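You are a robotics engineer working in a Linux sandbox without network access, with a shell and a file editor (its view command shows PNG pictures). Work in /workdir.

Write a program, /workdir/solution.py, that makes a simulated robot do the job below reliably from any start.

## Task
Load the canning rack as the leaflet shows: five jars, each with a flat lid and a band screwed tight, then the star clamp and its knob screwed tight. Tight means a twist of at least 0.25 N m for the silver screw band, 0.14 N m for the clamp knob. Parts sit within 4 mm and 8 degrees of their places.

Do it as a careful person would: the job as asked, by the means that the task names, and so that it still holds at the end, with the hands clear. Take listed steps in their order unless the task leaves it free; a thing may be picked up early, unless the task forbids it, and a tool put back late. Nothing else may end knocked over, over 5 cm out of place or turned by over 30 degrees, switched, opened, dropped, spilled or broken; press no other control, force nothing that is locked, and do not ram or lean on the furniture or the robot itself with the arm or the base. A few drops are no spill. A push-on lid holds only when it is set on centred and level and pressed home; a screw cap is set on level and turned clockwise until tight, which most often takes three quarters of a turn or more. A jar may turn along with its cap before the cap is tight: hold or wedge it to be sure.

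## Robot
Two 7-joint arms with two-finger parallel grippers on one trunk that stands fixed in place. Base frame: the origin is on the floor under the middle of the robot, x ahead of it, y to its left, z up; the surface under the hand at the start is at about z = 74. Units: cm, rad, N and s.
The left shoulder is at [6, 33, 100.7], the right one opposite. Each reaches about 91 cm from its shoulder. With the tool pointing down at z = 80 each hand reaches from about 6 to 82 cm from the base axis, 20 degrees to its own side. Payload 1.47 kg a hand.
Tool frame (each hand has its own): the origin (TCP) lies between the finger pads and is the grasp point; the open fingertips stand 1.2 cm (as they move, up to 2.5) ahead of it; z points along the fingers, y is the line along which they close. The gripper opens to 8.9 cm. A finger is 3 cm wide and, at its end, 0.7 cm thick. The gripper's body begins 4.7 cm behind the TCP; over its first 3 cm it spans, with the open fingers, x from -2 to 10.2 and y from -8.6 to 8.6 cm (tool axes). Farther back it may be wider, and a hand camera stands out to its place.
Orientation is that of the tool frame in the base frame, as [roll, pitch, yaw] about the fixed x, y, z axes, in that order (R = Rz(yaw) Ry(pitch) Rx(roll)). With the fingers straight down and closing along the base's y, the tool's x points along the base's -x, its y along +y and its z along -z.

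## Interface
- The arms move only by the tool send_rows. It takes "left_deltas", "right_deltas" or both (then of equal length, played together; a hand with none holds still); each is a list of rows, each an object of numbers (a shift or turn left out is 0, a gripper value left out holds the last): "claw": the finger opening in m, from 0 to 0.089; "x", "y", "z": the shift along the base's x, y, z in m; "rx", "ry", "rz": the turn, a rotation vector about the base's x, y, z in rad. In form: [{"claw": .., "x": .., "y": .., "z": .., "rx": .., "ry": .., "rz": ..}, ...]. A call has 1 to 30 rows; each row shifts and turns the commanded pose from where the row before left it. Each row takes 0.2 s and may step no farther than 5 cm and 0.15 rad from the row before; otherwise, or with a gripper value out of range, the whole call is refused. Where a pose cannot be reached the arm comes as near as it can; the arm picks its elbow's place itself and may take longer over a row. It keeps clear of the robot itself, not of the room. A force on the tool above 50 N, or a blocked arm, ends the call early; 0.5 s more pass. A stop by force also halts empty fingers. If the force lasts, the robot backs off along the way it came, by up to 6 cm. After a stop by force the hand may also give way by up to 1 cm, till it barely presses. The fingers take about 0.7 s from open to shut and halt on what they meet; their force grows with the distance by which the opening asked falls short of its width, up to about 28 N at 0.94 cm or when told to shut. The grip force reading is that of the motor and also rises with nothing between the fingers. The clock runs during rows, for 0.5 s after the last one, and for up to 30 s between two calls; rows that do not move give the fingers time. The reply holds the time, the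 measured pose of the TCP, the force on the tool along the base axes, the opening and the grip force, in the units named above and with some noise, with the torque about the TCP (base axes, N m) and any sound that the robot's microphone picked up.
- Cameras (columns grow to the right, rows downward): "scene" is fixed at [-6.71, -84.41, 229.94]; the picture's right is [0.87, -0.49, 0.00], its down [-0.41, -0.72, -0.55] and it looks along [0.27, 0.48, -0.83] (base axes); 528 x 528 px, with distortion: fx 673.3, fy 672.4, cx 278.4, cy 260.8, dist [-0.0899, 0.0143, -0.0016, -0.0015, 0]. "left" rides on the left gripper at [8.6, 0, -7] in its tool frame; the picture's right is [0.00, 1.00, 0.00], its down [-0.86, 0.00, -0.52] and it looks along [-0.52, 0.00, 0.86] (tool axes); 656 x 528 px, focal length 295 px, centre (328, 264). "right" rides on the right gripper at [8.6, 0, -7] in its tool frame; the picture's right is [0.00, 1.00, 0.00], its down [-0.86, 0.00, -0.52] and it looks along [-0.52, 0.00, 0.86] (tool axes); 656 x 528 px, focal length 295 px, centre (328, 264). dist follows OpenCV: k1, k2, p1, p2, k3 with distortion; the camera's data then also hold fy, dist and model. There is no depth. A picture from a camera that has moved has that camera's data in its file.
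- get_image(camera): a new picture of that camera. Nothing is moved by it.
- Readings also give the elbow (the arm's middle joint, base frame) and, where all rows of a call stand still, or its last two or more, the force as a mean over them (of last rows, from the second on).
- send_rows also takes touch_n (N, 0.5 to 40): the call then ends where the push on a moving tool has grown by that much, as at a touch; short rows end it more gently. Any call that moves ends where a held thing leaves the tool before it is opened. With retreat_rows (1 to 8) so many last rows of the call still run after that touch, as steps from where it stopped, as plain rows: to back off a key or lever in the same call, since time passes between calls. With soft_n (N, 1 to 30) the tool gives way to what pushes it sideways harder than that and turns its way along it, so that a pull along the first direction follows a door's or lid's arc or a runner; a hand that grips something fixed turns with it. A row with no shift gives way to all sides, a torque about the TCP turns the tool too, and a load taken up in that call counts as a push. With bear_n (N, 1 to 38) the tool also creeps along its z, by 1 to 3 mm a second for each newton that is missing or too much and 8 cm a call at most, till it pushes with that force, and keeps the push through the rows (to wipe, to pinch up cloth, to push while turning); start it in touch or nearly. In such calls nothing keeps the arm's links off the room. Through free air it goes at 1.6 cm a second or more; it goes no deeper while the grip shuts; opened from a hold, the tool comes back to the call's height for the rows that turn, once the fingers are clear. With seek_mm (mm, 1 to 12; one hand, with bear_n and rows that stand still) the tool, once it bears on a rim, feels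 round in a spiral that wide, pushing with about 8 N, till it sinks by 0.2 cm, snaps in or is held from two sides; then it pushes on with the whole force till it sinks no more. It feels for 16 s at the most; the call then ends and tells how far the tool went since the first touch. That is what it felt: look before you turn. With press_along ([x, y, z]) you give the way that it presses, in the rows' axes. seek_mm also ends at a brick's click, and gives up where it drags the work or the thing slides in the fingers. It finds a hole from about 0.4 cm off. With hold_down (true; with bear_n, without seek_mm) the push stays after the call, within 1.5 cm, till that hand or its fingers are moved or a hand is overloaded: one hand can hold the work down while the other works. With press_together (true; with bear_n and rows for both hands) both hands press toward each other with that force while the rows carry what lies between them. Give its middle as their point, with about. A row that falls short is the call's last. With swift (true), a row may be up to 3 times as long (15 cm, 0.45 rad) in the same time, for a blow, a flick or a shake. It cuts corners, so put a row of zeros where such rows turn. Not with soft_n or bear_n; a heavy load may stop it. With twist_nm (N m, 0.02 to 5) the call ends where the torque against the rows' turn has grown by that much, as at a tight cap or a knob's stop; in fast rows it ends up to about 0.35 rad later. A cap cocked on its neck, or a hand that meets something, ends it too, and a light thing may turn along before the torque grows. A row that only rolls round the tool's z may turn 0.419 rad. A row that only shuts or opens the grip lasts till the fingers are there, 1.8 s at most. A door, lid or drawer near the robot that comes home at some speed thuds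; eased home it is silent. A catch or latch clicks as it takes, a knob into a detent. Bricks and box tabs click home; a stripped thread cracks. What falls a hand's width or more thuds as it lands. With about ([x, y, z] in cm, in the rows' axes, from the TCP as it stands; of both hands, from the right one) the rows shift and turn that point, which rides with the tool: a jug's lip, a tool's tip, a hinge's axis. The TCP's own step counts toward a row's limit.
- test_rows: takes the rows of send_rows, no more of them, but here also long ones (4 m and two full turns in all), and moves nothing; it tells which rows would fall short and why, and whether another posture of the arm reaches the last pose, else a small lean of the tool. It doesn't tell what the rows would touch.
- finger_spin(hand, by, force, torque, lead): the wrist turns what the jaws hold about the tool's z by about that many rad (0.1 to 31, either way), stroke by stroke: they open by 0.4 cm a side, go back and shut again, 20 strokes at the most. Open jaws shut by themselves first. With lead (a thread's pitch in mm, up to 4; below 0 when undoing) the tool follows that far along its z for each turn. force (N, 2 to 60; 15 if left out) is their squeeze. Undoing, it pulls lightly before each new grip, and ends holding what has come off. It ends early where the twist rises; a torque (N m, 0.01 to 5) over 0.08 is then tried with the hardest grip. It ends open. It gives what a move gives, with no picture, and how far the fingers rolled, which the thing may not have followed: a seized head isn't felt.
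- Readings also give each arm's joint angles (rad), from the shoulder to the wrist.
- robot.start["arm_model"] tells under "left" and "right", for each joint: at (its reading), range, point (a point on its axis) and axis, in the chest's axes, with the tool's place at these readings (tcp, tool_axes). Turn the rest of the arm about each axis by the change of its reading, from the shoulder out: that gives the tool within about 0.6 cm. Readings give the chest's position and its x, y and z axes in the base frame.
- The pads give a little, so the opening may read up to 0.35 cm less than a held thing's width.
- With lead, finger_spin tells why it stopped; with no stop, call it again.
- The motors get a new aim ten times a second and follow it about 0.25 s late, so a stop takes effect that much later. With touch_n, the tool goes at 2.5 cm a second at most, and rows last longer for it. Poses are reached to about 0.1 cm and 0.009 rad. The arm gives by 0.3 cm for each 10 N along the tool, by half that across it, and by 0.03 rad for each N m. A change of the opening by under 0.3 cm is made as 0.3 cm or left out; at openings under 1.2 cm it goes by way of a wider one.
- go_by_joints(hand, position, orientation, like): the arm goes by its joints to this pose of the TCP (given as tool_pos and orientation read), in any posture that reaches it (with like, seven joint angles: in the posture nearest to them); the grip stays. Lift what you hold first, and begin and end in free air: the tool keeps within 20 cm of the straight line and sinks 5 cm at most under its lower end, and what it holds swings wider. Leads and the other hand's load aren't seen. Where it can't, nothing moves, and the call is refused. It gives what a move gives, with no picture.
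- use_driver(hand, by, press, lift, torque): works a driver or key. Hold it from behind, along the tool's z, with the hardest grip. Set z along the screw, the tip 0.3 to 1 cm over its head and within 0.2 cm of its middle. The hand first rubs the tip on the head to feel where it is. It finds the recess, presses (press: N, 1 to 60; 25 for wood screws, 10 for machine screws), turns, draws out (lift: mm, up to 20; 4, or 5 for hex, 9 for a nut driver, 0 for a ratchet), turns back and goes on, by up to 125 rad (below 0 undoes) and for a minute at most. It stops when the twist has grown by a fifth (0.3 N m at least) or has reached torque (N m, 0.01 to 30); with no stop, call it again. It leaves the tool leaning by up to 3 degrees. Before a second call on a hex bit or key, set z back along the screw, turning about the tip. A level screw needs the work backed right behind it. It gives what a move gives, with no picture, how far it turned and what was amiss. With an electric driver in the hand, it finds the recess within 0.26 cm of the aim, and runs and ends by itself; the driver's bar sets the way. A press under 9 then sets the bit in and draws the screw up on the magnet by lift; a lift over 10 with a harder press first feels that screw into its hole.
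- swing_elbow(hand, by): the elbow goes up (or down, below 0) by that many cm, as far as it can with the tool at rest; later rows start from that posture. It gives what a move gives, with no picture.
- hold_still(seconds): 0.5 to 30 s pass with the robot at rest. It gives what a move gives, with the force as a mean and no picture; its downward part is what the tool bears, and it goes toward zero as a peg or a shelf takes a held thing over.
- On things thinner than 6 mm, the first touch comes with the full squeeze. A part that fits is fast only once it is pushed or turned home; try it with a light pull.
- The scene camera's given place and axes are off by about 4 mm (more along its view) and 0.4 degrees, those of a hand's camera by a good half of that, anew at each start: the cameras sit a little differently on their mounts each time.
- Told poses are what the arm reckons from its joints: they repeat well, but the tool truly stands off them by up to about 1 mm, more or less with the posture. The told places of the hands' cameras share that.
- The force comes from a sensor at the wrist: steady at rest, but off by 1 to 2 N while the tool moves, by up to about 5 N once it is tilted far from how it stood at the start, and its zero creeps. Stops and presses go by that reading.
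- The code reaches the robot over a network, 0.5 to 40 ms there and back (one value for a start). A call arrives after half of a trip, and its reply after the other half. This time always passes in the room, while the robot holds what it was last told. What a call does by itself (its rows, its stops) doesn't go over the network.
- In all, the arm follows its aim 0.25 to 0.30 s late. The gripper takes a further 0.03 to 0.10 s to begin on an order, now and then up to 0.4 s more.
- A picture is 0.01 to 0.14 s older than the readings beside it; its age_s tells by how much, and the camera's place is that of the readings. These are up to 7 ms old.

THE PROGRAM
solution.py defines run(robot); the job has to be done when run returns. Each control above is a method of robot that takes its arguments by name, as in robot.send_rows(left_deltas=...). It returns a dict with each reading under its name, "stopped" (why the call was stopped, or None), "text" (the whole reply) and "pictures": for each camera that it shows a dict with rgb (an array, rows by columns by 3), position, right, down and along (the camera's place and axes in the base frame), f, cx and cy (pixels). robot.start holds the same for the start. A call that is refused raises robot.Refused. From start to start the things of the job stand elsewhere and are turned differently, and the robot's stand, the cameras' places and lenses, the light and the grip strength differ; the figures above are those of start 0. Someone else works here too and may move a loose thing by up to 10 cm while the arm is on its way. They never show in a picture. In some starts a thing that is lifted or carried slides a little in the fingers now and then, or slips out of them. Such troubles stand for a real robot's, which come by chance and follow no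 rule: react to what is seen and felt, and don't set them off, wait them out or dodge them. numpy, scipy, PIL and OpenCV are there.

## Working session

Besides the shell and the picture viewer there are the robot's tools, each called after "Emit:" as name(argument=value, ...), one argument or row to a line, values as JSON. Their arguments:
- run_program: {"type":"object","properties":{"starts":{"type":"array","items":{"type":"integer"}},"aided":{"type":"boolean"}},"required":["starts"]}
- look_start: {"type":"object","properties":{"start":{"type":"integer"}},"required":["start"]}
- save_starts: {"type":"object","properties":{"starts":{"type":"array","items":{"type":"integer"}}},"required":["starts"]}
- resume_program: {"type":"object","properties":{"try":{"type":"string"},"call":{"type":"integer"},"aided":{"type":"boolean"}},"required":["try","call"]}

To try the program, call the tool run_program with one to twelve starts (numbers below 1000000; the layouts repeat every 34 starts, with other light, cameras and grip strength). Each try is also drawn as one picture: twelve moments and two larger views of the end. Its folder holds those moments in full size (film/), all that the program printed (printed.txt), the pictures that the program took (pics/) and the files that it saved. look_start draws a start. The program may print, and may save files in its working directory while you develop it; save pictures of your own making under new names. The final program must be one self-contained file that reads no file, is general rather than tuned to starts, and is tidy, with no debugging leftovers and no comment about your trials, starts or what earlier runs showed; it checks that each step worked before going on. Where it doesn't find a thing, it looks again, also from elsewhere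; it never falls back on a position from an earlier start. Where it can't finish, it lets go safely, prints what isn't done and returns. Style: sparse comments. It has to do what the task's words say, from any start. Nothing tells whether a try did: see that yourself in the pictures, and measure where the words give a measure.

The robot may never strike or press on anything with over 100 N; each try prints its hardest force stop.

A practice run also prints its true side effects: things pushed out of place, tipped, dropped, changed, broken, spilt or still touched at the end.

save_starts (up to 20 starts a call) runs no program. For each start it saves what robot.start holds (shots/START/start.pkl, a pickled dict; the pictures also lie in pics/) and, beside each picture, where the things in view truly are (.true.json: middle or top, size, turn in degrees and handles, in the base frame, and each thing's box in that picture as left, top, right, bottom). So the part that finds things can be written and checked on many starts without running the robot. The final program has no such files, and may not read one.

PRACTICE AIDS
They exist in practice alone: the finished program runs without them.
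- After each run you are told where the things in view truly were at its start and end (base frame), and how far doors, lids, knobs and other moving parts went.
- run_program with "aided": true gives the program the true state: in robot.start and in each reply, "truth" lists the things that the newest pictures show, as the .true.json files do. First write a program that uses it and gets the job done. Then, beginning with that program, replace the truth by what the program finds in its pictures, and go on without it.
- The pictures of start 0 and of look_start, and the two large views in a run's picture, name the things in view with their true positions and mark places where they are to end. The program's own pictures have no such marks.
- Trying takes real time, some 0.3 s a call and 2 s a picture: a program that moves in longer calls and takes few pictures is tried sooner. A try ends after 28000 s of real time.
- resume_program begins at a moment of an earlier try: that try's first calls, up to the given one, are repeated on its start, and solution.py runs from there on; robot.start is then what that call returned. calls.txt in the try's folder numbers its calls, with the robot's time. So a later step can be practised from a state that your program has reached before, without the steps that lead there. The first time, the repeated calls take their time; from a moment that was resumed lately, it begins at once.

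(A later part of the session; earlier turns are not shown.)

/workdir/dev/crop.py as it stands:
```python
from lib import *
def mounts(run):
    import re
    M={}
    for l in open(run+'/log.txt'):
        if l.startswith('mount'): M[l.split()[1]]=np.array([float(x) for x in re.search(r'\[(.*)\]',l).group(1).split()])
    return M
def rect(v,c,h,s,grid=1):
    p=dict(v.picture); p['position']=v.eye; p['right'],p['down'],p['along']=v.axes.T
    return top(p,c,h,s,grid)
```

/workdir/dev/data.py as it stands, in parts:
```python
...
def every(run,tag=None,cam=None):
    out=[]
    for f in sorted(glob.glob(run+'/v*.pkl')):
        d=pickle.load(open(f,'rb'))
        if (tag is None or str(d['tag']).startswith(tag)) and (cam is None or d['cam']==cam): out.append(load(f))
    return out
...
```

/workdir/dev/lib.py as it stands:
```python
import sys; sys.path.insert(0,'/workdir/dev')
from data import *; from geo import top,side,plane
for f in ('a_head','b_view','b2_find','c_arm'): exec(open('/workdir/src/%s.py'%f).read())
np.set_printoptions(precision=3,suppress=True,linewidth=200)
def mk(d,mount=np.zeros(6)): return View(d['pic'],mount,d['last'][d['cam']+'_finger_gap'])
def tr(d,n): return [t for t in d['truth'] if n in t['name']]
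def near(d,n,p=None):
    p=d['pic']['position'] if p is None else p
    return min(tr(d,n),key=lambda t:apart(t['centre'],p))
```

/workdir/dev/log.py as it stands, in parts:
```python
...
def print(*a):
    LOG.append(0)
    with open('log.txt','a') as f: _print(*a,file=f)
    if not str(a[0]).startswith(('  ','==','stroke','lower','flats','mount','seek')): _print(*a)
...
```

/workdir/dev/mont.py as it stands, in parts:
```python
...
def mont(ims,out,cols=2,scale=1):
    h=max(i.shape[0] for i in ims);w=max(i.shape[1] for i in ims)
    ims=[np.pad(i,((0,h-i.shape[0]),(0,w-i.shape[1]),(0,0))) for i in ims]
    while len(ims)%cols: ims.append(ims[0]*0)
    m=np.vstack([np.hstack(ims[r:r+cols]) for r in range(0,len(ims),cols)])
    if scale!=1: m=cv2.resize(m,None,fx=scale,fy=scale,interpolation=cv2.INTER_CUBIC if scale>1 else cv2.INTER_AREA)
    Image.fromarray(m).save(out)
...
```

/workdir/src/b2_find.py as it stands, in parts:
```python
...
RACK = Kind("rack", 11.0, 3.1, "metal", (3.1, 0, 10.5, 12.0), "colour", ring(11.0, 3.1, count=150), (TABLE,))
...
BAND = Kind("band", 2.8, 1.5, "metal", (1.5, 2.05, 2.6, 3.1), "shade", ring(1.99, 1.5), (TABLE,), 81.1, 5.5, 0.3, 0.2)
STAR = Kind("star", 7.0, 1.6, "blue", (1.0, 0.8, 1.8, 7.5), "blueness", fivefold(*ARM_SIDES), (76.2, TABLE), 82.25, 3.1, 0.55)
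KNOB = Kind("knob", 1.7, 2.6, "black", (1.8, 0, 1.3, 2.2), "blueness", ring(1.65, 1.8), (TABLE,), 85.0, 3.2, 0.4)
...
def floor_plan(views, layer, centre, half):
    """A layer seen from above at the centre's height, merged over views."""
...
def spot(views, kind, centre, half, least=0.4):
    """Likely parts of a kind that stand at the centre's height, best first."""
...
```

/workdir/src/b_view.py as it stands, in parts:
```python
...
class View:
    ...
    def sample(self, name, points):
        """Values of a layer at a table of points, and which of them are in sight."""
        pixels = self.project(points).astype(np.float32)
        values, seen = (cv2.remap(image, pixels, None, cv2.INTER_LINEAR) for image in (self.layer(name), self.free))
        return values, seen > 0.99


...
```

View /workdir/dev/v.png

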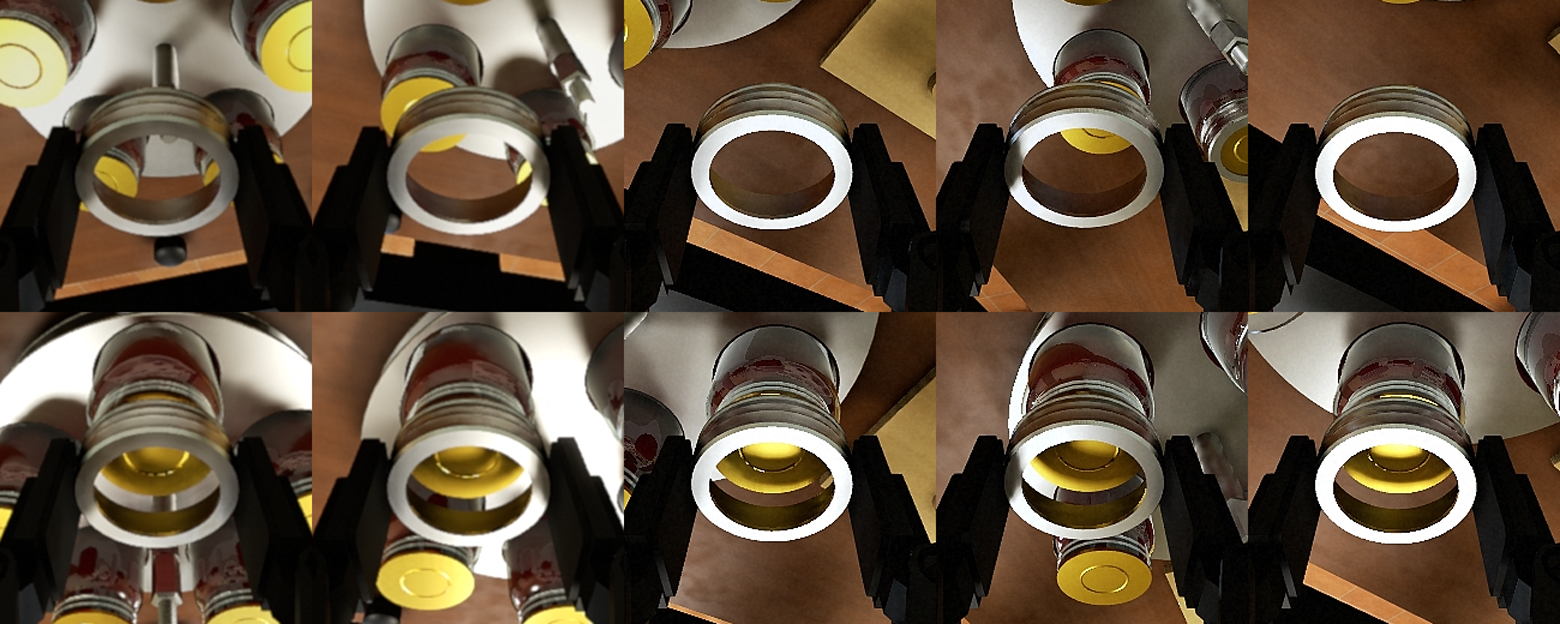

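View /workdir/dev/v2.png

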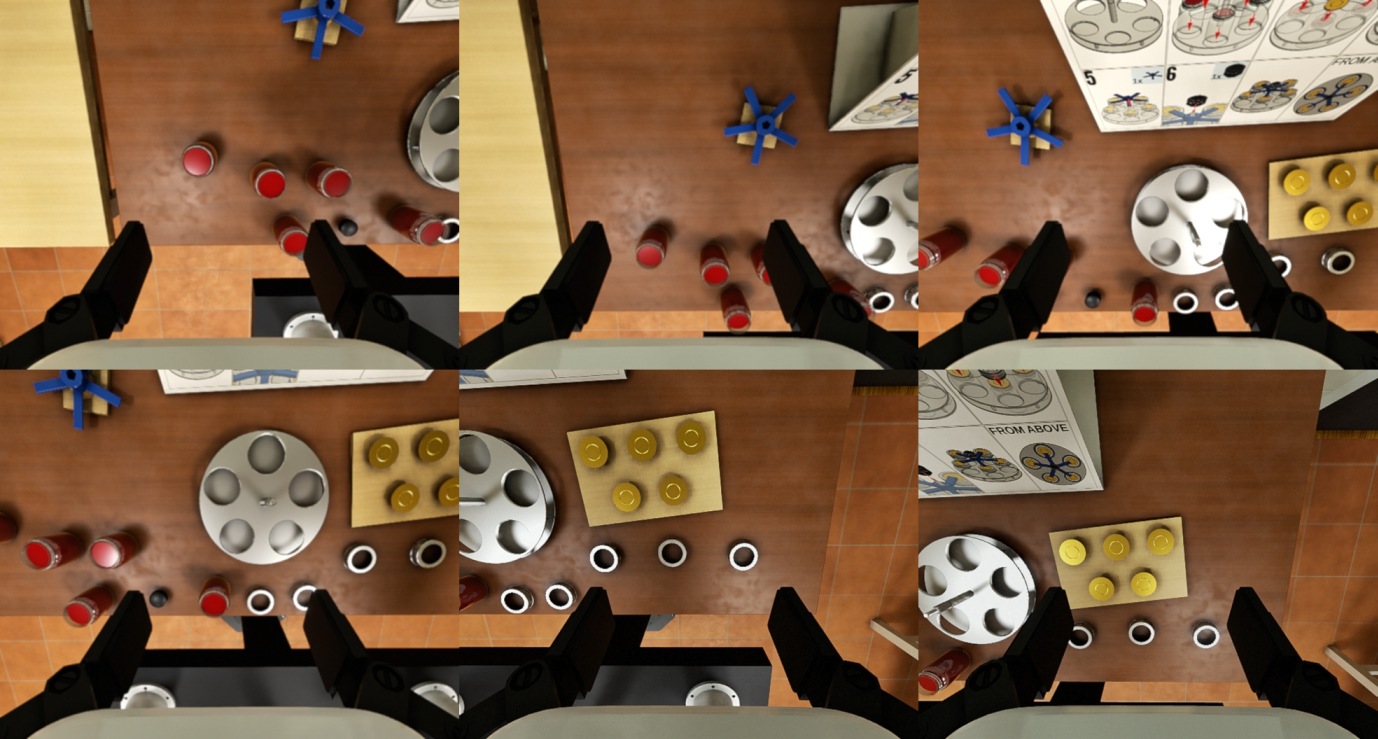

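```bash
cd /workdir && cat > dev/t.py <<'E'
from crop import *
import io,contextlib
for R in ('runs/021_start0','runs/021_start9','runs/021_start22'):
  M=mounts(R); D=every(R,'survey')[:6]
  for cal in (0,1):
    V=[mk(d,M[d['cam']]*cal) for d in D]; o=io.StringIO()
    with contextlib.redirect_stdout(o):
        for k in (RACK,JAR,LID,BAND,STAR,KNOB): spot(V,k,np.array([58,12,k.rests[0]]),62,0.3)
    print(R,cal,' '.join(l.split()[1][0]+l.split()[-1] for l in o.getvalue().splitlines()))
  print([np.round(mk(d).eye,1) for d in D][:1],[d['pic'].get('age_s') for d in D])
E
python dev/t.py; cat > dev/slips.py <<'E'
import sys,re,numpy as np
for R in sys.argv[1:]:
    cur=None; n=0; out=[]
    for l in open(R+'/log.txt'):
        m=re.match(r'(\d+) [lr] t',l)
        if m: n=int(m.group(1)); g=float(re.search(r' g (\S+) (\S+)',l).group(2)); 
        if m and g<8: cur=None
        if 'left the tool' in l: out.append('LEFT@%d'%n)
        m=re.match(r'\s+held (\w+) \[(.*?)\] tilt (\S+)',l)
        if m:
            v=np.array([float(x) for x in m.group(2).split()]+[float(m.group(3))/30])
            if np.linalg.norm(v[:2])>1.5 : continue
            if cur is not None and cur[0]==m.group(1) and abs(v-cur[1]).max()>0.22: out.append('%s@%d%s'%(cur[0],n,(v-cur[1]).round(2)))
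            cur=(m.group(1),v)
    print(R,' '.join(out)[:900])
E
python dev/slips.py runs/021_*
```

```text
runs/021_start0 0 r0.68 r0.53 r0.53 r0.48 r0.43 r0.39 r0.39 r0.38 r0.31 j0.97 j0.96 j0.9 j0.45 j0.39 l0.87 l0.84 l0.77 l0.71 l0.48 b0.82 b0.44 b0.4 s0.93 k0.49 k0.44 k0.34 k0.31
runs/021_start0 1 r0.72 r0.53 r0.53 r0.47 r0.43 r0.39 r0.39 r0.34 r0.3 j0.96 j0.95 j0.9 j0.48 j0.39 l0.9 l0.87 l0.82 l0.75 l0.6 b0.88 b0.54 b0.48 s0.94 k0.49 k0.44 k0.33
[array([ 52.1,  52.1, 113.2])] [0.044, 0.03, 0.045, 0.041, 0.03, 0.026]
runs/021_start9 0 r0.87 j0.96 j0.82 j0.8 j0.66 j0.52 l0.92 l0.89 l0.89 l0.88 l0.87 b0.94 b0.85 b0.8 b0.7 b0.66 s0.91 k0.9 k0.54 k0.49 k0.37 k0.37 k0.36 k0.31 k0.3
runs/021_start9 1 r0.88 j0.96 j0.81 j0.8 j0.62 j0.52 l0.92 l0.89 l0.89 l0.89 l0.87 b0.93 b0.85 b0.82 b0.7 b0.68 s0.91 k0.92 k0.54 k0.49 k0.38 k0.38 k0.36 k0.31 k0.31 k0.3
[array([ 52.1,  51.9, 113.2])] [0.031, 0.034, 0.034, 0.037, 0.021, 0.024]
runs/021_start22 0 r0.85 r0.56 r0.51 r0.35 r0.31 r0.3 j0.94 j0.94 j0.92 j0.67 l0.92 l0.92 l0.9 l0.79 l0.7 b0.91 b0.71 b0.67 b0.59 b0.37 s0.81 k0.85 k0.52 k0.51 k0.41 k0.4 k0.37 k0.36 k0.33 k0.33
runs/021_start22 1 r0.85 r0.57 r0.5 r0.35 r0.34 r0.31 j0.95 j0.94 j0.91 j0.71 l0.92 l0.91 l0.9 l0.79 l0.71 b0.96 b0.68 b0.63 b0.61 b0.42 s0.81 k0.86 k0.51 k0.49 k0.41 k0.4 k0.36 k0.36 k0.35 k0.34
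[array([ 52.1,  52. , 113.2])] [0.033, 0.037, 0.049, 0.049, 0.023, 0.037]
runs/021_start0 lid@260[-0.16  0.12 -1.66  0.  ] lid@272[ 0.01  0.04 -0.27  0.  ] LEFT@518 LEFT@518
runs/021_start22 jar@144[0.06 0.   0.28 0.  ] lid@376[-0.03  0.01 -0.86  0.  ] lid@381[-0.03 -0.32 -0.24  0.  ] lid@388[ 0.02 -0.28 -0.22  0.  ] lid@509[-0.14 -0.18 -0.25  0.03] clamp@577[ 0.03  0.02 -1.13  0.  ] clamp@582[-0.12 -1.01 -0.1   0.  ] clamp@589[-0.12 -0.98 -0.06  0.  ] clamp@596[-0.12 -1.   -0.06  0.  ] clamp@602[-0.14 -1.02 -0.06  0.  ] clamp@609[-0.15 -1.01 -0.08  0.  ] clamp@616[-0.12 -1.01 -0.09  0.  ]
runs/021_start3 lid@235[ 0.03  0.01 -0.09  1.03] lid@236[0.05 0.02 0.01 0.3 ]
runs/021_start9 lid@269[ 0.12 -0.04 -0.23  0.  ] lid@317[ 0.   -0.07 -1.56  0.  ] lid@322[ 0.07 -0.07 -0.26  0.  ] lid@329[ 0.11 -0.07 -0.23  0.  ] lid@387[-0.04 -0.13 -0.23  0.  ] lid@445[ 0.16  0.   -0.26  0.  ] clamp@571[ 0.12 -0.04 -1.07  0.  ]
```

```bash
cd /workdir && cat > dev/t.py <<'E'
from crop import *
R='runs/021_start0'; M=mounts(R); D=every(R,'survey')[:6]; print([d['file'][-9:] for d in D]); V=[mk(d,M[d['cam']]) for d in D]
ims=[]
for v in V:
    g,im,seen=floor_plan([v],'metal',np.array([55,12,75.5]),50)
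    c,s=v.sample('colour',g); ims.append(((c**2).clip(0,255)*(0.3+0.7*seen[...,None]))[::-1,::-1].astype('u1'))
for l,z in (('metal',75.5),('red',80.3)):
    g,im,seen=floor_plan(V,l,np.array([55,12,z]),50); ims.append(np.repeat((im*255)[::-1,::-1,None],3,2).astype('u1'))
mont(ims,'dev/v.png',4,1)
E
python dev/t.py
```

```text
['v0006.pkl', 'v0008.pkl', 'v0010.pkl', 'v0012.pkl', 'v0015.pkl', 'v0017.pkl']
```

View /workdir/dev/v.png

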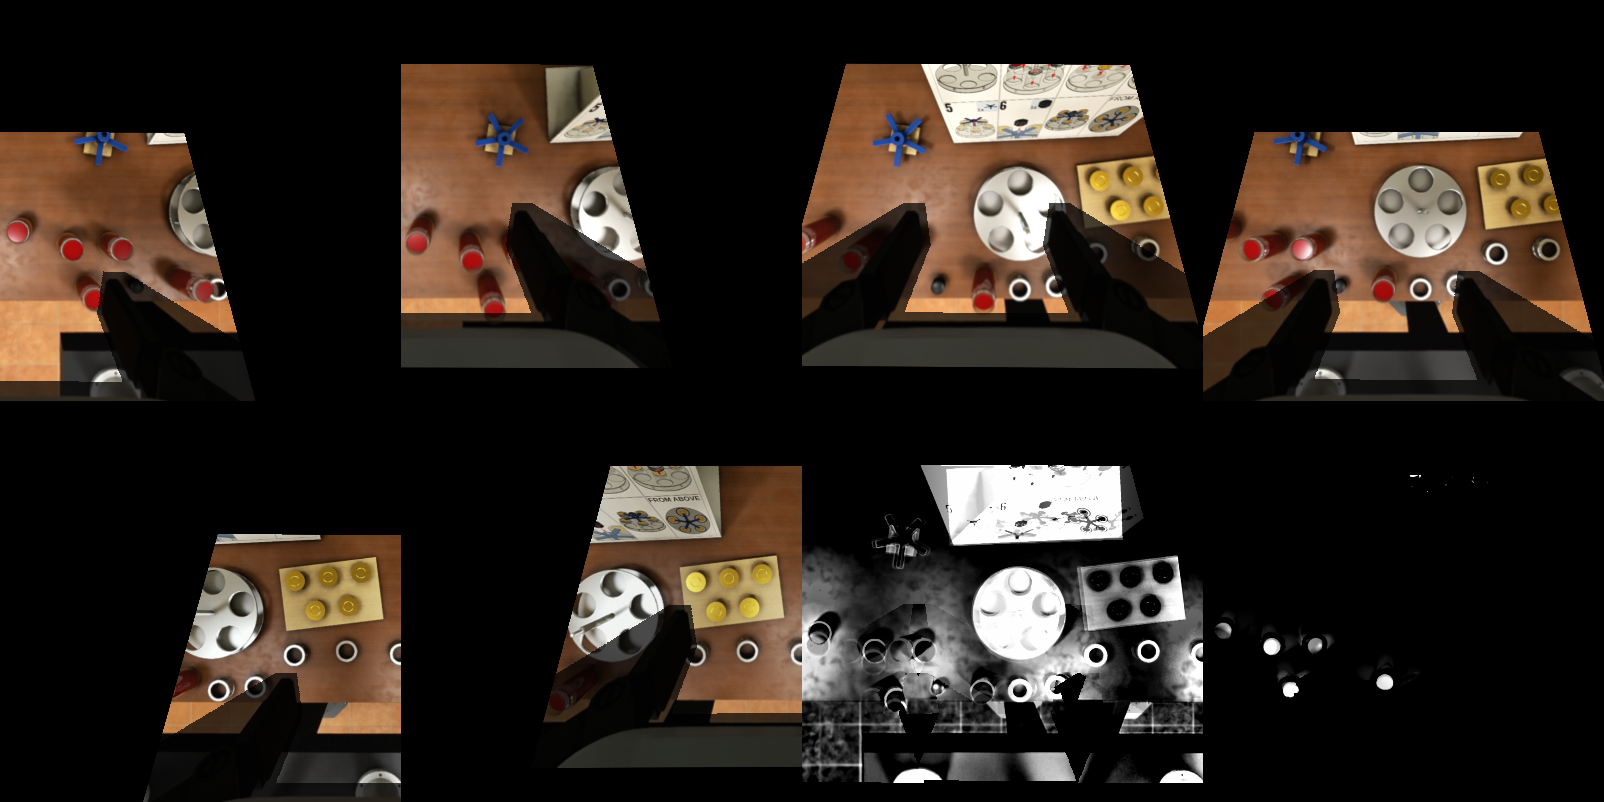

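```bash
cd /workdir; ls; wc -l src/* dev/*; cat build.sh; cat src/a_head.py src/b_view.py
```

```text
__pycache__
build.sh
dev
pics
runs
shots
solution.py
src
start0
      48 src/a_head.py
     102 src/b2_find.py
     142 src/b_view.py
     141 src/c_arm.py
     466 src/d_job.py
      74 dev/base.py
      10 dev/crop.py
      17 dev/data.py
      15 dev/e1.py
      16 dev/e2.py
      26 dev/e3.py
      15 dev/e4.py
       5 dev/e5.py
      26 dev/e6.py
      26 dev/geo.py
      22 dev/layouts.py
    2793 dev/leaf.png
       3 dev/lg.sh
       9 dev/lib.py
      44 dev/log.py
      14 dev/mont.py
       4 dev/mounts.pkl
       8 dev/reach.py
   12106 dev/scenes0.png
   11914 dev/scenes1.png
    9737 dev/scenes2.png
      15 dev/slips.py
       9 dev/t.py
      16 dev/t2.py
      25 dev/top.py
   11539 dev/top0.png
    8080 dev/top1.png
    2457 dev/v.png
    4793 dev/v2.png
   64717 total
#!/bin/bash
cd /workdir
if [ "$1" = final ]; then cat src/a_head.py src/b_view.py src/b2_find.py src/c_arm.py src/d_job.py | grep -v '# dev$' > solution.py
else cat src/a_head.py src/b_view.py src/b2_find.py src/c_arm.py src/d_job.py dev/log.py $@ > solution.py; fi
python -m py_compile solution.py && wc -l solution.py
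"""Load a canning rack: jars, lids, bands, star clamp and knob, in the leaflet's order."""
from dataclasses import dataclass

import cv2
import numpy as np
from scipy.ndimage import gaussian_filter1d, minimum_filter1d
from scipy.optimize import least_squares
from scipy.spatial.transform import Rotation

TABLE = 74.0
UP = np.array([0.0, 0.0, 1.0])
FIFTH = 2 * np.pi / 5
CAMERA = np.array([8.6, 0.0, -7.0])
CAMERA_AXES = np.array([[0, -0.856, -0.517], [1, 0, 0], [0, -0.517, 0.856]])


class Trouble(Exception):
    """A step did not work out."""


def spin(vector):
    return Rotation.from_rotvec(vector).as_matrix()


def frame(yaw, lean=0.0):
    """Tool axes with the camera towards yaw and the fingers leaning that way."""
    return spin([0, 0, yaw]) @ spin([0, -lean, 0]) @ np.diag([1.0, -1.0, -1.0])


def wrap(angle, period=2 * np.pi):
    return (angle + period / 2) % period - period / 2


def heading(angle):
    return np.stack([np.cos(angle), np.sin(angle), np.zeros_like(angle)], -1)


def at(point, z):
    return np.array([point[0], point[1], z], float)


def apart(a, b):
    return float(np.hypot(a[0] - b[0], a[1] - b[1]))


def tip_length(gap):
    """How far the fingertips stand ahead of the TCP at this opening."""
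    return np.sqrt(5.5 ** 2 - (gap / 2 - 0.9) ** 2) - 3.0


def ramp(value, low, high):
    return np.clip((value - low) / (high - low), 0, 1)


def ring(radius, z=0.0, centre=(0, 0, 0), count=72):
    """An outline: rows of point and outward normal."""
    out = heading(np.linspace(0, 2 * np.pi, count, endpoint=False))
    return np.hstack([np.add(centre, z * UP) + radius * out, out])


def edge(start, end, count):
    normal = np.cross(np.subtract(end, start), UP)
    return np.hstack([np.linspace(start, end, count), np.tile(normal / np.linalg.norm(normal), (count, 1))])


def fivefold(*outlines):
    one = np.vstack(outlines).reshape(-1, 3)
    return np.vstack([(one @ spin(k * FIFTH * UP).T).reshape(-1, 6) for k in range(5)])


class View:
    """A hand camera's picture, with the hand itself masked out."""

    def __init__(self, picture, mount, gap):
        self.picture = picture
        self.rgb = cv2.GaussianBlur(picture["rgb"].astype(np.float32), (0, 0), 0.7) + 6
        self.free = np.ones(self.rgb.shape[:2], np.float32)
        self.layers = {}
        self.remount(np.zeros(6))
        tool = self.axes @ CAMERA_AXES.T
        tip = tip_length(gap)
        for side in (-1, 1):
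            finger = [(x, side * (gap / 2 + y), z) for x in (-1.8, 1.8)
                      for y, z in ((-0.25, tip + 0.3), (1.1, tip + 0.3), (2.0, tip - 3.3), (4.6, tip - 5.6), (-0.25, -4.5))]
            corners = self.project(self.eye + (finger - CAMERA) @ tool.T)
            cv2.fillConvexPoly(self.free, cv2.convexHull(corners.astype(np.int32)), 0)
        self.free[int(picture["cy"] + 0.68 * picture["f"]):] = 0
        self.remount(mount)

    def remount(self, mount):
        told = np.column_stack([self.picture[k] for k in ("right", "down", "along")])
        self.eye = self.picture["position"] + told @ mount[:3]
        self.axes = told @ spin(mount[3:])

    def project(self, points):
        local = (points - self.eye) @ self.axes
        depth = np.maximum(local[..., 2:], 1e-3)
        return local[..., :2] / depth * self.picture["f"] + [self.picture["cx"], self.picture["cy"]]

    def layer(self, name):
        """A colour class (0 to 1) or an edge feature for each pixel."""
        if name not in self.layers:
            r, g, b = np.moveaxis(self.rgb, 2, 0)
            self.layers[name] = {
                "red": lambda: ramp(g / r, 0.36, 0.2) * ramp(r, 40, 90),
                "metal": lambda: ramp(b / r, 0.42, 0.6) * ramp(b / r, 1.4, 1.2) * ramp(g, 45, 85),
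                "gold": lambda: ramp(b / g, 0.4, 0.27) * ramp(g / r, 0.56, 0.66),
                "blue": lambda: ramp(b / r, 1.25, 1.8) * ramp(b, 25, 40),
                "black": lambda: ramp(r, 130, 90) * ramp(b / r, 1.5, 1.25) * ramp(b / r, 0.45, 0.65),
                "wood": lambda: ramp(b / r, 0.6, 0.42) * ramp(r, 20, 35),
                "glare": lambda: ramp(np.minimum(g, b), 150, 220),
                "shade": lambda: -np.sqrt(b),
                "blueness": lambda: (b - r) / np.sqrt(b + r),
                "colour": lambda: np.sqrt(self.rgb),
            }[name]()
        return self.layers[name]

    def sample(self, name, points):
        """Values of a layer at a table of points, and which of them are in sight."""
        pixels = self.project(points).astype(np.float32)
        values, seen = (cv2.remap(image, pixels, None, cv2.INTER_LINEAR) for image in (self.layer(name), self.free))
        return values, seen > 0.99


@dataclass
class Fit:
    pos: np.ndarray
    yaw: float
    support: float
    growth: float
    edges: np.ndarray


def fit(view, layer, outline, pos, yaw=0.0, reach=0.6, swing=0.0):
    """Slide (and turn by up to swing) a level outline onto the picture's edges."""
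    pos, pitch = np.array(pos, float), 0.02
    for _ in range(2):
        arms, normals = (outline.reshape(-1, 2, 3) @ spin(yaw * UP).T).swapaxes(0, 1)
        slopes = np.column_stack([normals[:, :2], np.cross(arms, normals)[:, 2]])
        span = int((1.5 * reach + swing * abs(slopes[:, 2]).max() + 0.3) / pitch)
        offsets = np.arange(-span, span + 1) * pitch
        values, seen = view.sample(layer, (pos + arms)[:, None] + offsets[:, None] * normals[:, None])
        pixel = np.linalg.norm(pos - view.eye) / view.picture["f"]
        rise = gaussian_filter1d(values, 0.7 * pixel / pitch, axis=1, order=1) * pixel / pitch
        strength = np.linalg.norm(rise, axis=2) if rise.ndim == 3 else np.maximum(-rise, 0)
        strength *= minimum_filter1d(seen, int(5 * pixel / pitch) + 1, axis=1)

        steps = np.arange(-reach, reach + 1e-6, min(0.07, reach / 3))
        turns = np.linspace(-swing, swing, 2 * int(np.ceil(swing / 0.012)) + 1)
        tries = np.stack(np.meshgrid(steps, steps, turns), -1).reshape(-1, 3)
        rays = np.arange(len(outline))
        votes = np.sqrt(strength)[rays, np.rint(tries @ slopes.T / pitch).astype(int) + span]
        change = tries[votes.sum(1).argmax()]

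        window = int(2.2 * pixel / pitch)
        near = np.rint(slopes @ change / pitch).astype(int)[:, None] + span + np.arange(-window, window + 1)
        near = np.clip(near, 1, 2 * span - 1)
        best = strength[rays[:, None], near].argmax(1)
        before, peak, after = (strength[rays, near[rays, best] + k] for k in (-1, 0, 1))
        found = offsets[near[rays, best]] + pitch * (after - before) / np.maximum(4 * peak - 2 * (before + after), 1e-6)
        good = (best > 0) & (best < 2 * window) & (peak > 0.12) & (peak >= np.maximum(before, after))
        if good.sum() < 12:
            return Fit(pos, yaw, 0.0, 0.0, np.zeros((0, 2)))
        # A common offset of all edges is allowed for, as blur and glare widen things.
        terms = np.column_stack([slopes * [1, 1, swing > 0], np.ones(len(rays))])
        change = np.append(change, 0.0)
        for _ in range(6):
            weights = good * np.minimum(peak, 1) / (1 + ((found - terms @ change) / (0.6 * pixel)) ** 2)
            change = np.linalg.solve((terms.T * weights) @ terms + np.diag([0.01, 0.01, 0.01, 1]), (terms.T * weights) @ found)
        good &= abs(found - terms @ change) < pixel
        edges = view.project(pos + arms + found[:, None] * normals)[good]
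        pos, yaw = pos + [*change[:2], 0], yaw + change[2]
        reach, swing = 0.09, min(swing, 0.012)
    return Fit(pos, yaw, good.mean(), change[3], edges)


def calibrate(views, edges, centre, radius):
    """The camera's offset on its mount, from several views of one level circle."""
    def errors(guess):
        out = [guess[:3] / 0.25, guess[3:6] / 0.005, [guess[8] / 0.05]]
        for view, pixels in zip(views, edges):
            view.remount(guess[:6])
            lens = view.picture
            rays = np.column_stack([(pixels - [lens["cx"], lens["cy"]]) / lens["f"], np.ones(len(pixels))]) @ view.axes.T
            hits = view.eye + rays * (centre[2] - view.eye[2]) / rays[:, 2:]
            out.append((np.linalg.norm(hits[:, :2] - guess[6:8], axis=1) - radius - guess[8]) / 0.1)
        return np.concatenate(out)

    result = least_squares(errors, [0] * 6 + [*centre[:2], 0], x_scale=[1] * 3 + [0.03] * 3 + [1] * 3)
    return result.x[:6], 0.1 * np.sqrt(np.mean(result.fun[7:] ** 2))
```

```bash
cd /workdir; cat src/b2_find.py src/c_arm.py
```

```text
@dataclass(eq=False)
class Kind:
    """A part's shape, look and grip; heights count from its underside."""
    name: str
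    radius: float
    height: float
    colour: str
    patch: tuple  # height, inner and outer radius of the coloured patch, radius clear of it
    layer: str
    outline: np.ndarray
    rests: tuple  # heights at which it may be found
    seat: float = TABLE  # height at which it meets the rack
    width: float = 0.0
    tips: float = 0.0  # height of the fingertips in the grip
    max_lean: float = 0.45


@dataclass(eq=False)
class Part:
    kind: Kind
    pos: np.ndarray
    yaw: float = 0.0


ARM_SIDES = edge((2.2, -0.6, 0.3), (6.4, -0.6, 0.3), 10), edge((6.4, 0.6, 0.3), (2.2, 0.6, 0.3), 10)
HOLES = fivefold(ring(3.06, 2.65, (7.5, 0, 0), 36))
RACK = Kind("rack", 11.0, 3.1, "metal", (3.1, 0, 10.5, 12.0), "colour", ring(11.0, 3.1, count=150), (TABLE,))
JAR = Kind("jar", 2.9, 7.2, "red", (6.3, 0, 1.8, 3.2), "shade", ring(2.33, 6.45), (TABLE,), 74.7, 5.8, 3.6)
LID = Kind("lid", 2.4, 0.5, "gold", (0.5, 0, 2.1, 2.7), "colour", ring(2.41, 0.45), (75.8, TABLE), 81.6, 4.8, -0.1, 0.3)
BAND = Kind("band", 2.8, 1.5, "metal", (1.5, 2.05, 2.6, 3.1), "shade", ring(1.99, 1.5), (TABLE,), 81.1, 5.5, 0.3, 0.2)
STAR = Kind("star", 7.0, 1.6, "blue", (1.0, 0.8, 1.8, 7.5), "blueness", fivefold(*ARM_SIDES), (76.2, TABLE), 82.25, 3.1, 0.55)
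KNOB = Kind("knob", 1.7, 2.6, "black", (1.8, 0, 1.3, 2.2), "blueness", ring(1.65, 1.8), (TABLE,), 85.0, 3.2, 0.4)
CELL = 0.25


def floor_plan(views, layer, centre, half):
    """A layer seen from above at the centre's height, merged over views."""
    steps = np.arange(-half, half + CELL, CELL)
    grid = centre + np.stack(np.meshgrid(steps, steps, [0], indexing="ij"), -1)[:, :, 0]
    total, weight = 0.0, 0.0
    for view in views:
        values, seen = view.sample(layer, grid)
        steepness = (view.eye[2] - centre[2]) / np.linalg.norm(grid - view.eye, axis=2)
        trust = seen * np.maximum(steepness - 0.5, 0) ** 2
        if layer in ("red", "gold"):
            trust *= 1.001 - view.sample("glare", grid)[0]
        total, weight = total + trust * values, weight + trust
    return grid, total / (weight + 1e-9), weight > 0


def ring_mean(image, seen, inner, outer):
    count = int(outer / CELL)
    radii = np.hypot(*np.mgrid[-count:count + 1, -count:count + 1]) * CELL
    kernel = ((radii >= inner) & (radii <= outer)).astype(float)
    total, share = (cv2.filter2D(a, -1, kernel / kernel.sum(), borderType=cv2.BORDER_CONSTANT)
                    for a in (image * seen, seen * 1.0))
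    return np.where(share > 0.45, total / np.maximum(share, 0.1), np.nan)


def spot(views, kind, centre, half, least=0.4):
    """Likely parts of a kind that stand at the centre's height, best first."""
    height, inner, outer, beyond = kind.patch
    region = centre + height * UP, half + beyond
    grid, image, seen = floor_plan(views, kind.colour, *region)
    others = 1 - floor_plan(views, "wood", *region)[1] if kind is KNOB else image
    score = ring_mean(image, seen, inner, outer) - ring_mean(others, seen, beyond, beyond + 0.7)
    if kind is BAND:
        score -= ring_mean(image, seen, 0, 1.5)
    score = np.nan_to_num(score)
    found = []
    while score.max() > least and len(found) < 10:
        best = np.unravel_index(score.argmax(), score.shape)
        away = grid - grid[best]
        distance = np.linalg.norm(away, axis=2)
        top = np.maximum(score - 0.85 * score[best], 0) * (distance < 1.2)
        arms = (image * np.exp(5j * np.arctan2(away[..., 1], away[..., 0])))[(distance > 3) & (distance < 6)]
        pos = at(np.average(grid.reshape(-1, 3), 0, top.ravel()), centre[2])
        found.append(Part(kind, pos, np.angle(arms.sum()) / 5 if kind is STAR else 0.0))
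        print("  spot", kind.name, pos.round(1), round(score[best], 2))  # dev
        score[distance < 1.8 * kind.radius] = 0
    return found


def measure(view, part, reach=0.6):
    """Fit the part's outline near its place."""
    kind = part.kind
    found = fit(view, kind.layer, kind.outline, part.pos, part.yaw, reach, 0.06 * (kind is STAR))
    print("  measure", kind.name, found.pos.round(2), (found.pos - part.pos)[:2].round(2), "yaw %.3f sup %.2f scale %.3f" % (found.yaw, found.support, found.growth))  # dev
    return found


def find_leaflet(views, rack):
    """Points along the foot of the leaflet, the large white patch behind the rack."""
    grid, image, _ = floor_plan(views, "metal", at(rack.pos, TABLE), 50)
    beyond = (np.linalg.norm(grid - rack.pos, axis=2) > 12.5) & (grid[..., 0] > rack.pos[0] + 5)
    paper = cv2.morphologyEx(((image > 0.6) & beyond).astype(np.uint8), cv2.MORPH_OPEN, np.ones((5, 5)))
    count, labels, stats, _ = cv2.connectedComponentsWithStats(paper)
    sheets = [k for k in range(1, count) if stats[k, cv2.CC_STAT_AREA] * CELL ** 2 > 40]
    paper = np.isin(labels, sheets)
    return np.array([grid[paper[:, k].argmax(), k] for k in range(0, len(grid), 4) if paper[:, k].any()]).reshape(-1, 3)


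JOINT_STIFFNESS = np.array([1500, 1500, 1000, 1000, 1000, 800, 800.0])


def grip_pose(kind, pos, yaw, lean):
    """Tool pose that holds a part at pos; a leaning hand takes it near the fingertips' low corner."""
    axes = frame(yaw, lean)
    shift = min(0.7, 2 * lean)
    floor = pos[2] + 0.42 if kind is STAR else TABLE + 0.1
    tips = at(pos, max(pos[2] + kind.tips, floor + (1.5 - shift) * np.sin(lean)))
    return tips + axes @ [shift, 0, -tip_length(kind.width)], yaw, lean


def view_pose(target, height, yaw, lean, slant=0.17):
    """Tool pose at that height from which the camera looks down on the target."""
    axes = frame(yaw, lean)
    slant = max(slant, min(lean, 0.26))
    ray, camera = axes @ [-np.sin(slant), 0, np.cos(slant)], axes @ CAMERA
    return target + ray * (height + camera[2] - target[2]) / ray[2] - camera, yaw, lean


def lifted(pose, by):
    return (pose[0] + by * UP, *pose[1:])


def level(pose, height):
    return (at(pose[0], height), *pose[1:])


def hand_points(pose, gap):
    """Points on the outside of the fingers, the gripper's body and the camera."""
    tip = tip_length(gap)
    profile = (0, 0), (0.75, 0), (1.05, 1.7), (1.3, 3.3), (2.3, 4.6), (4.15, 5.9), (4.15, 9)
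    points = [(x, side * (gap / 2 + out), tip - back) for x in (-1.5, 0, 1.5) for side in (-1, 1) for out, back in profile]
    points += [(x, y, -4.7) for x in (-2, 0, 2, 4, 6, 8, 10.2) for y in (-4.7, -2.3, 0, 2.3, 4.7)]
    points += [(x, y, -8) for x in (-5.7, 11) for y in (-4, 0, 4)]
    return pose[0] + np.array(points) @ frame(*pose[1:]).T


class Arm:
    def __init__(self, robot, side, readings):
        self.robot, self.side, self.readings = robot, side, readings
        self.model = robot.start["arm_model"][side]
        self.shoulder = np.add(robot.start["chest position"], self.model["point"][0])
        self.mount = np.zeros(6)
        self.calibrated = False
        self.held = None

    def read(self, name):
        return np.array(self.readings[f"{self.side}_{name}"], float)

    pos = property(lambda self: self.read("tool_pos"))
    force = property(lambda self: self.read("contact_force"))
    torque = property(lambda self: self.read("wrist_torque"))
    gap = property(lambda self: float(self.read("finger_gap")))
    axes = property(lambda self: Rotation.from_euler("xyz", self.read("orientation")).as_matrix())
    lean = property(lambda self: np.arcsin(self.axes[2, 0]))
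    pose = property(lambda self: (self.pos, self.yaw, self.lean))

    @property
    def yaw(self):
        """The tool's yaw, unwrapped by the wrist's roll."""
        roll = self.read("joint angles")[6] * np.sign(self.model["axis"][6][2])
        guess = self.bearing(self.pos) + roll
        return guess + wrap(np.arctan2(self.axes[1, 0], self.axes[0, 0]) - guess)

    def bearing(self, point):
        return np.arctan2(point[1] - self.shoulder[1], point[0] - self.shoulder[0])

    def reaches(self, pose):
        z = frame(*pose[1:])[:, 2]
        line = pose[0] - 24.7 * z - self.shoulder
        out = line - z * (line @ z)
        return 20.0 < np.linalg.norm(line - 7.6 * out / np.linalg.norm(out)) < 64.0

    def send(self, rows, **options):
        """Play rows; returns why the arm stopped early, or None."""
        for i in range(0, len(rows), 30):
            reply = self.robot.send_rows(**{self.side + "_deltas": rows[i:i + 30]}, **options)
            self.readings.update(reply)
            if reply["stopped"]:
                return reply["stopped"]
        return None

    @staticmethod
    def row(shift=(0, 0, 0), turn=(0, 0, 0)):
        values = [*(np.array(shift) / 100), *turn]
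        return dict(zip(("x", "y", "z", "rx", "ry", "rz"), map(float, values)))

    def path(self, poses, step=4.5, start=None):
        """Rows from the present pose through poses of (position, yaw, lean)."""
        rows, axes = [], frame(*start[1:]) if start else self.axes
        last = np.hstack(start or self.pose)
        for pose in poses:
            change = np.hstack(pose) - last
            count = int(max(np.linalg.norm(change[:3]) / step, np.linalg.norm(change[3:]) / 0.13)) + 1
            for k in range(1, count + 1):
                turned = frame(*(last + change * k / count)[3:])
                rows.append(self.row(change[:3] / count, Rotation.from_matrix(turned @ axes.T).as_rotvec()))
                axes = turned
            last = last + change
        return rows

    def move(self, *poses, step=4.5):
        """Go through poses in free air."""
        stopped = self.send(self.path(poses, step) + [{}])
        if not stopped and np.linalg.norm(self.pos - poses[-1][0]) > 0.2:
            stopped = self.send(self.path(poses[-1:], step) + [{}])
        if stopped or np.linalg.norm(self.pos - poses[-1][0]) > 0.5:
            raise Trouble(f"the {self.side} arm did not arrive ({stopped})")

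    def feel(self, pose, touch, step=0.5):
        """Go to a pose, or as far as a touch; tells whether there was one."""
        return bool(self.send(self.path([pose], step), touch_n=touch))

    def jaws(self, gap):
        self.send([{"claw": float(np.clip(gap, 0, 8.9)) / 100}])

    def look(self):
        return View(self.robot.get_image(camera=self.side)["pictures"][self.side], self.mount, self.gap)

    def compliance(self):
        """Shift of the aim (cm) per newton of force on the tool."""
        turn, shift, points, axes = np.eye(3), np.zeros(3), [], []
        joints = zip(self.model["point"], self.model["axis"], self.read("joint angles") - self.model["at"])
        for point, axis, angle in joints:
            points.append(turn @ point + shift)
            axes.append(turn @ axis)
            about = spin(axes[-1] * angle)
            turn, shift = about @ turn, about @ (shift - points[-1]) + points[-1]
        levers = np.cross(axes, turn @ self.model["tcp"] + shift - np.array(points))
        return (levers.T / JOINT_STIFFNESS) @ levers / 100 + self.axes @ np.diag([0.015, 0.015, 0.03]) @ self.axes.T

    def load(self, force, rounds=3):
        """Shift the aim until the force on the tool reads as given."""
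        for _ in range(rounds):
            missing = force - self.force
            if abs(missing).max() < 1.0:
                break
            self.send([self.row(-self.compliance() @ missing / 2)] * 2 + [{}])
```

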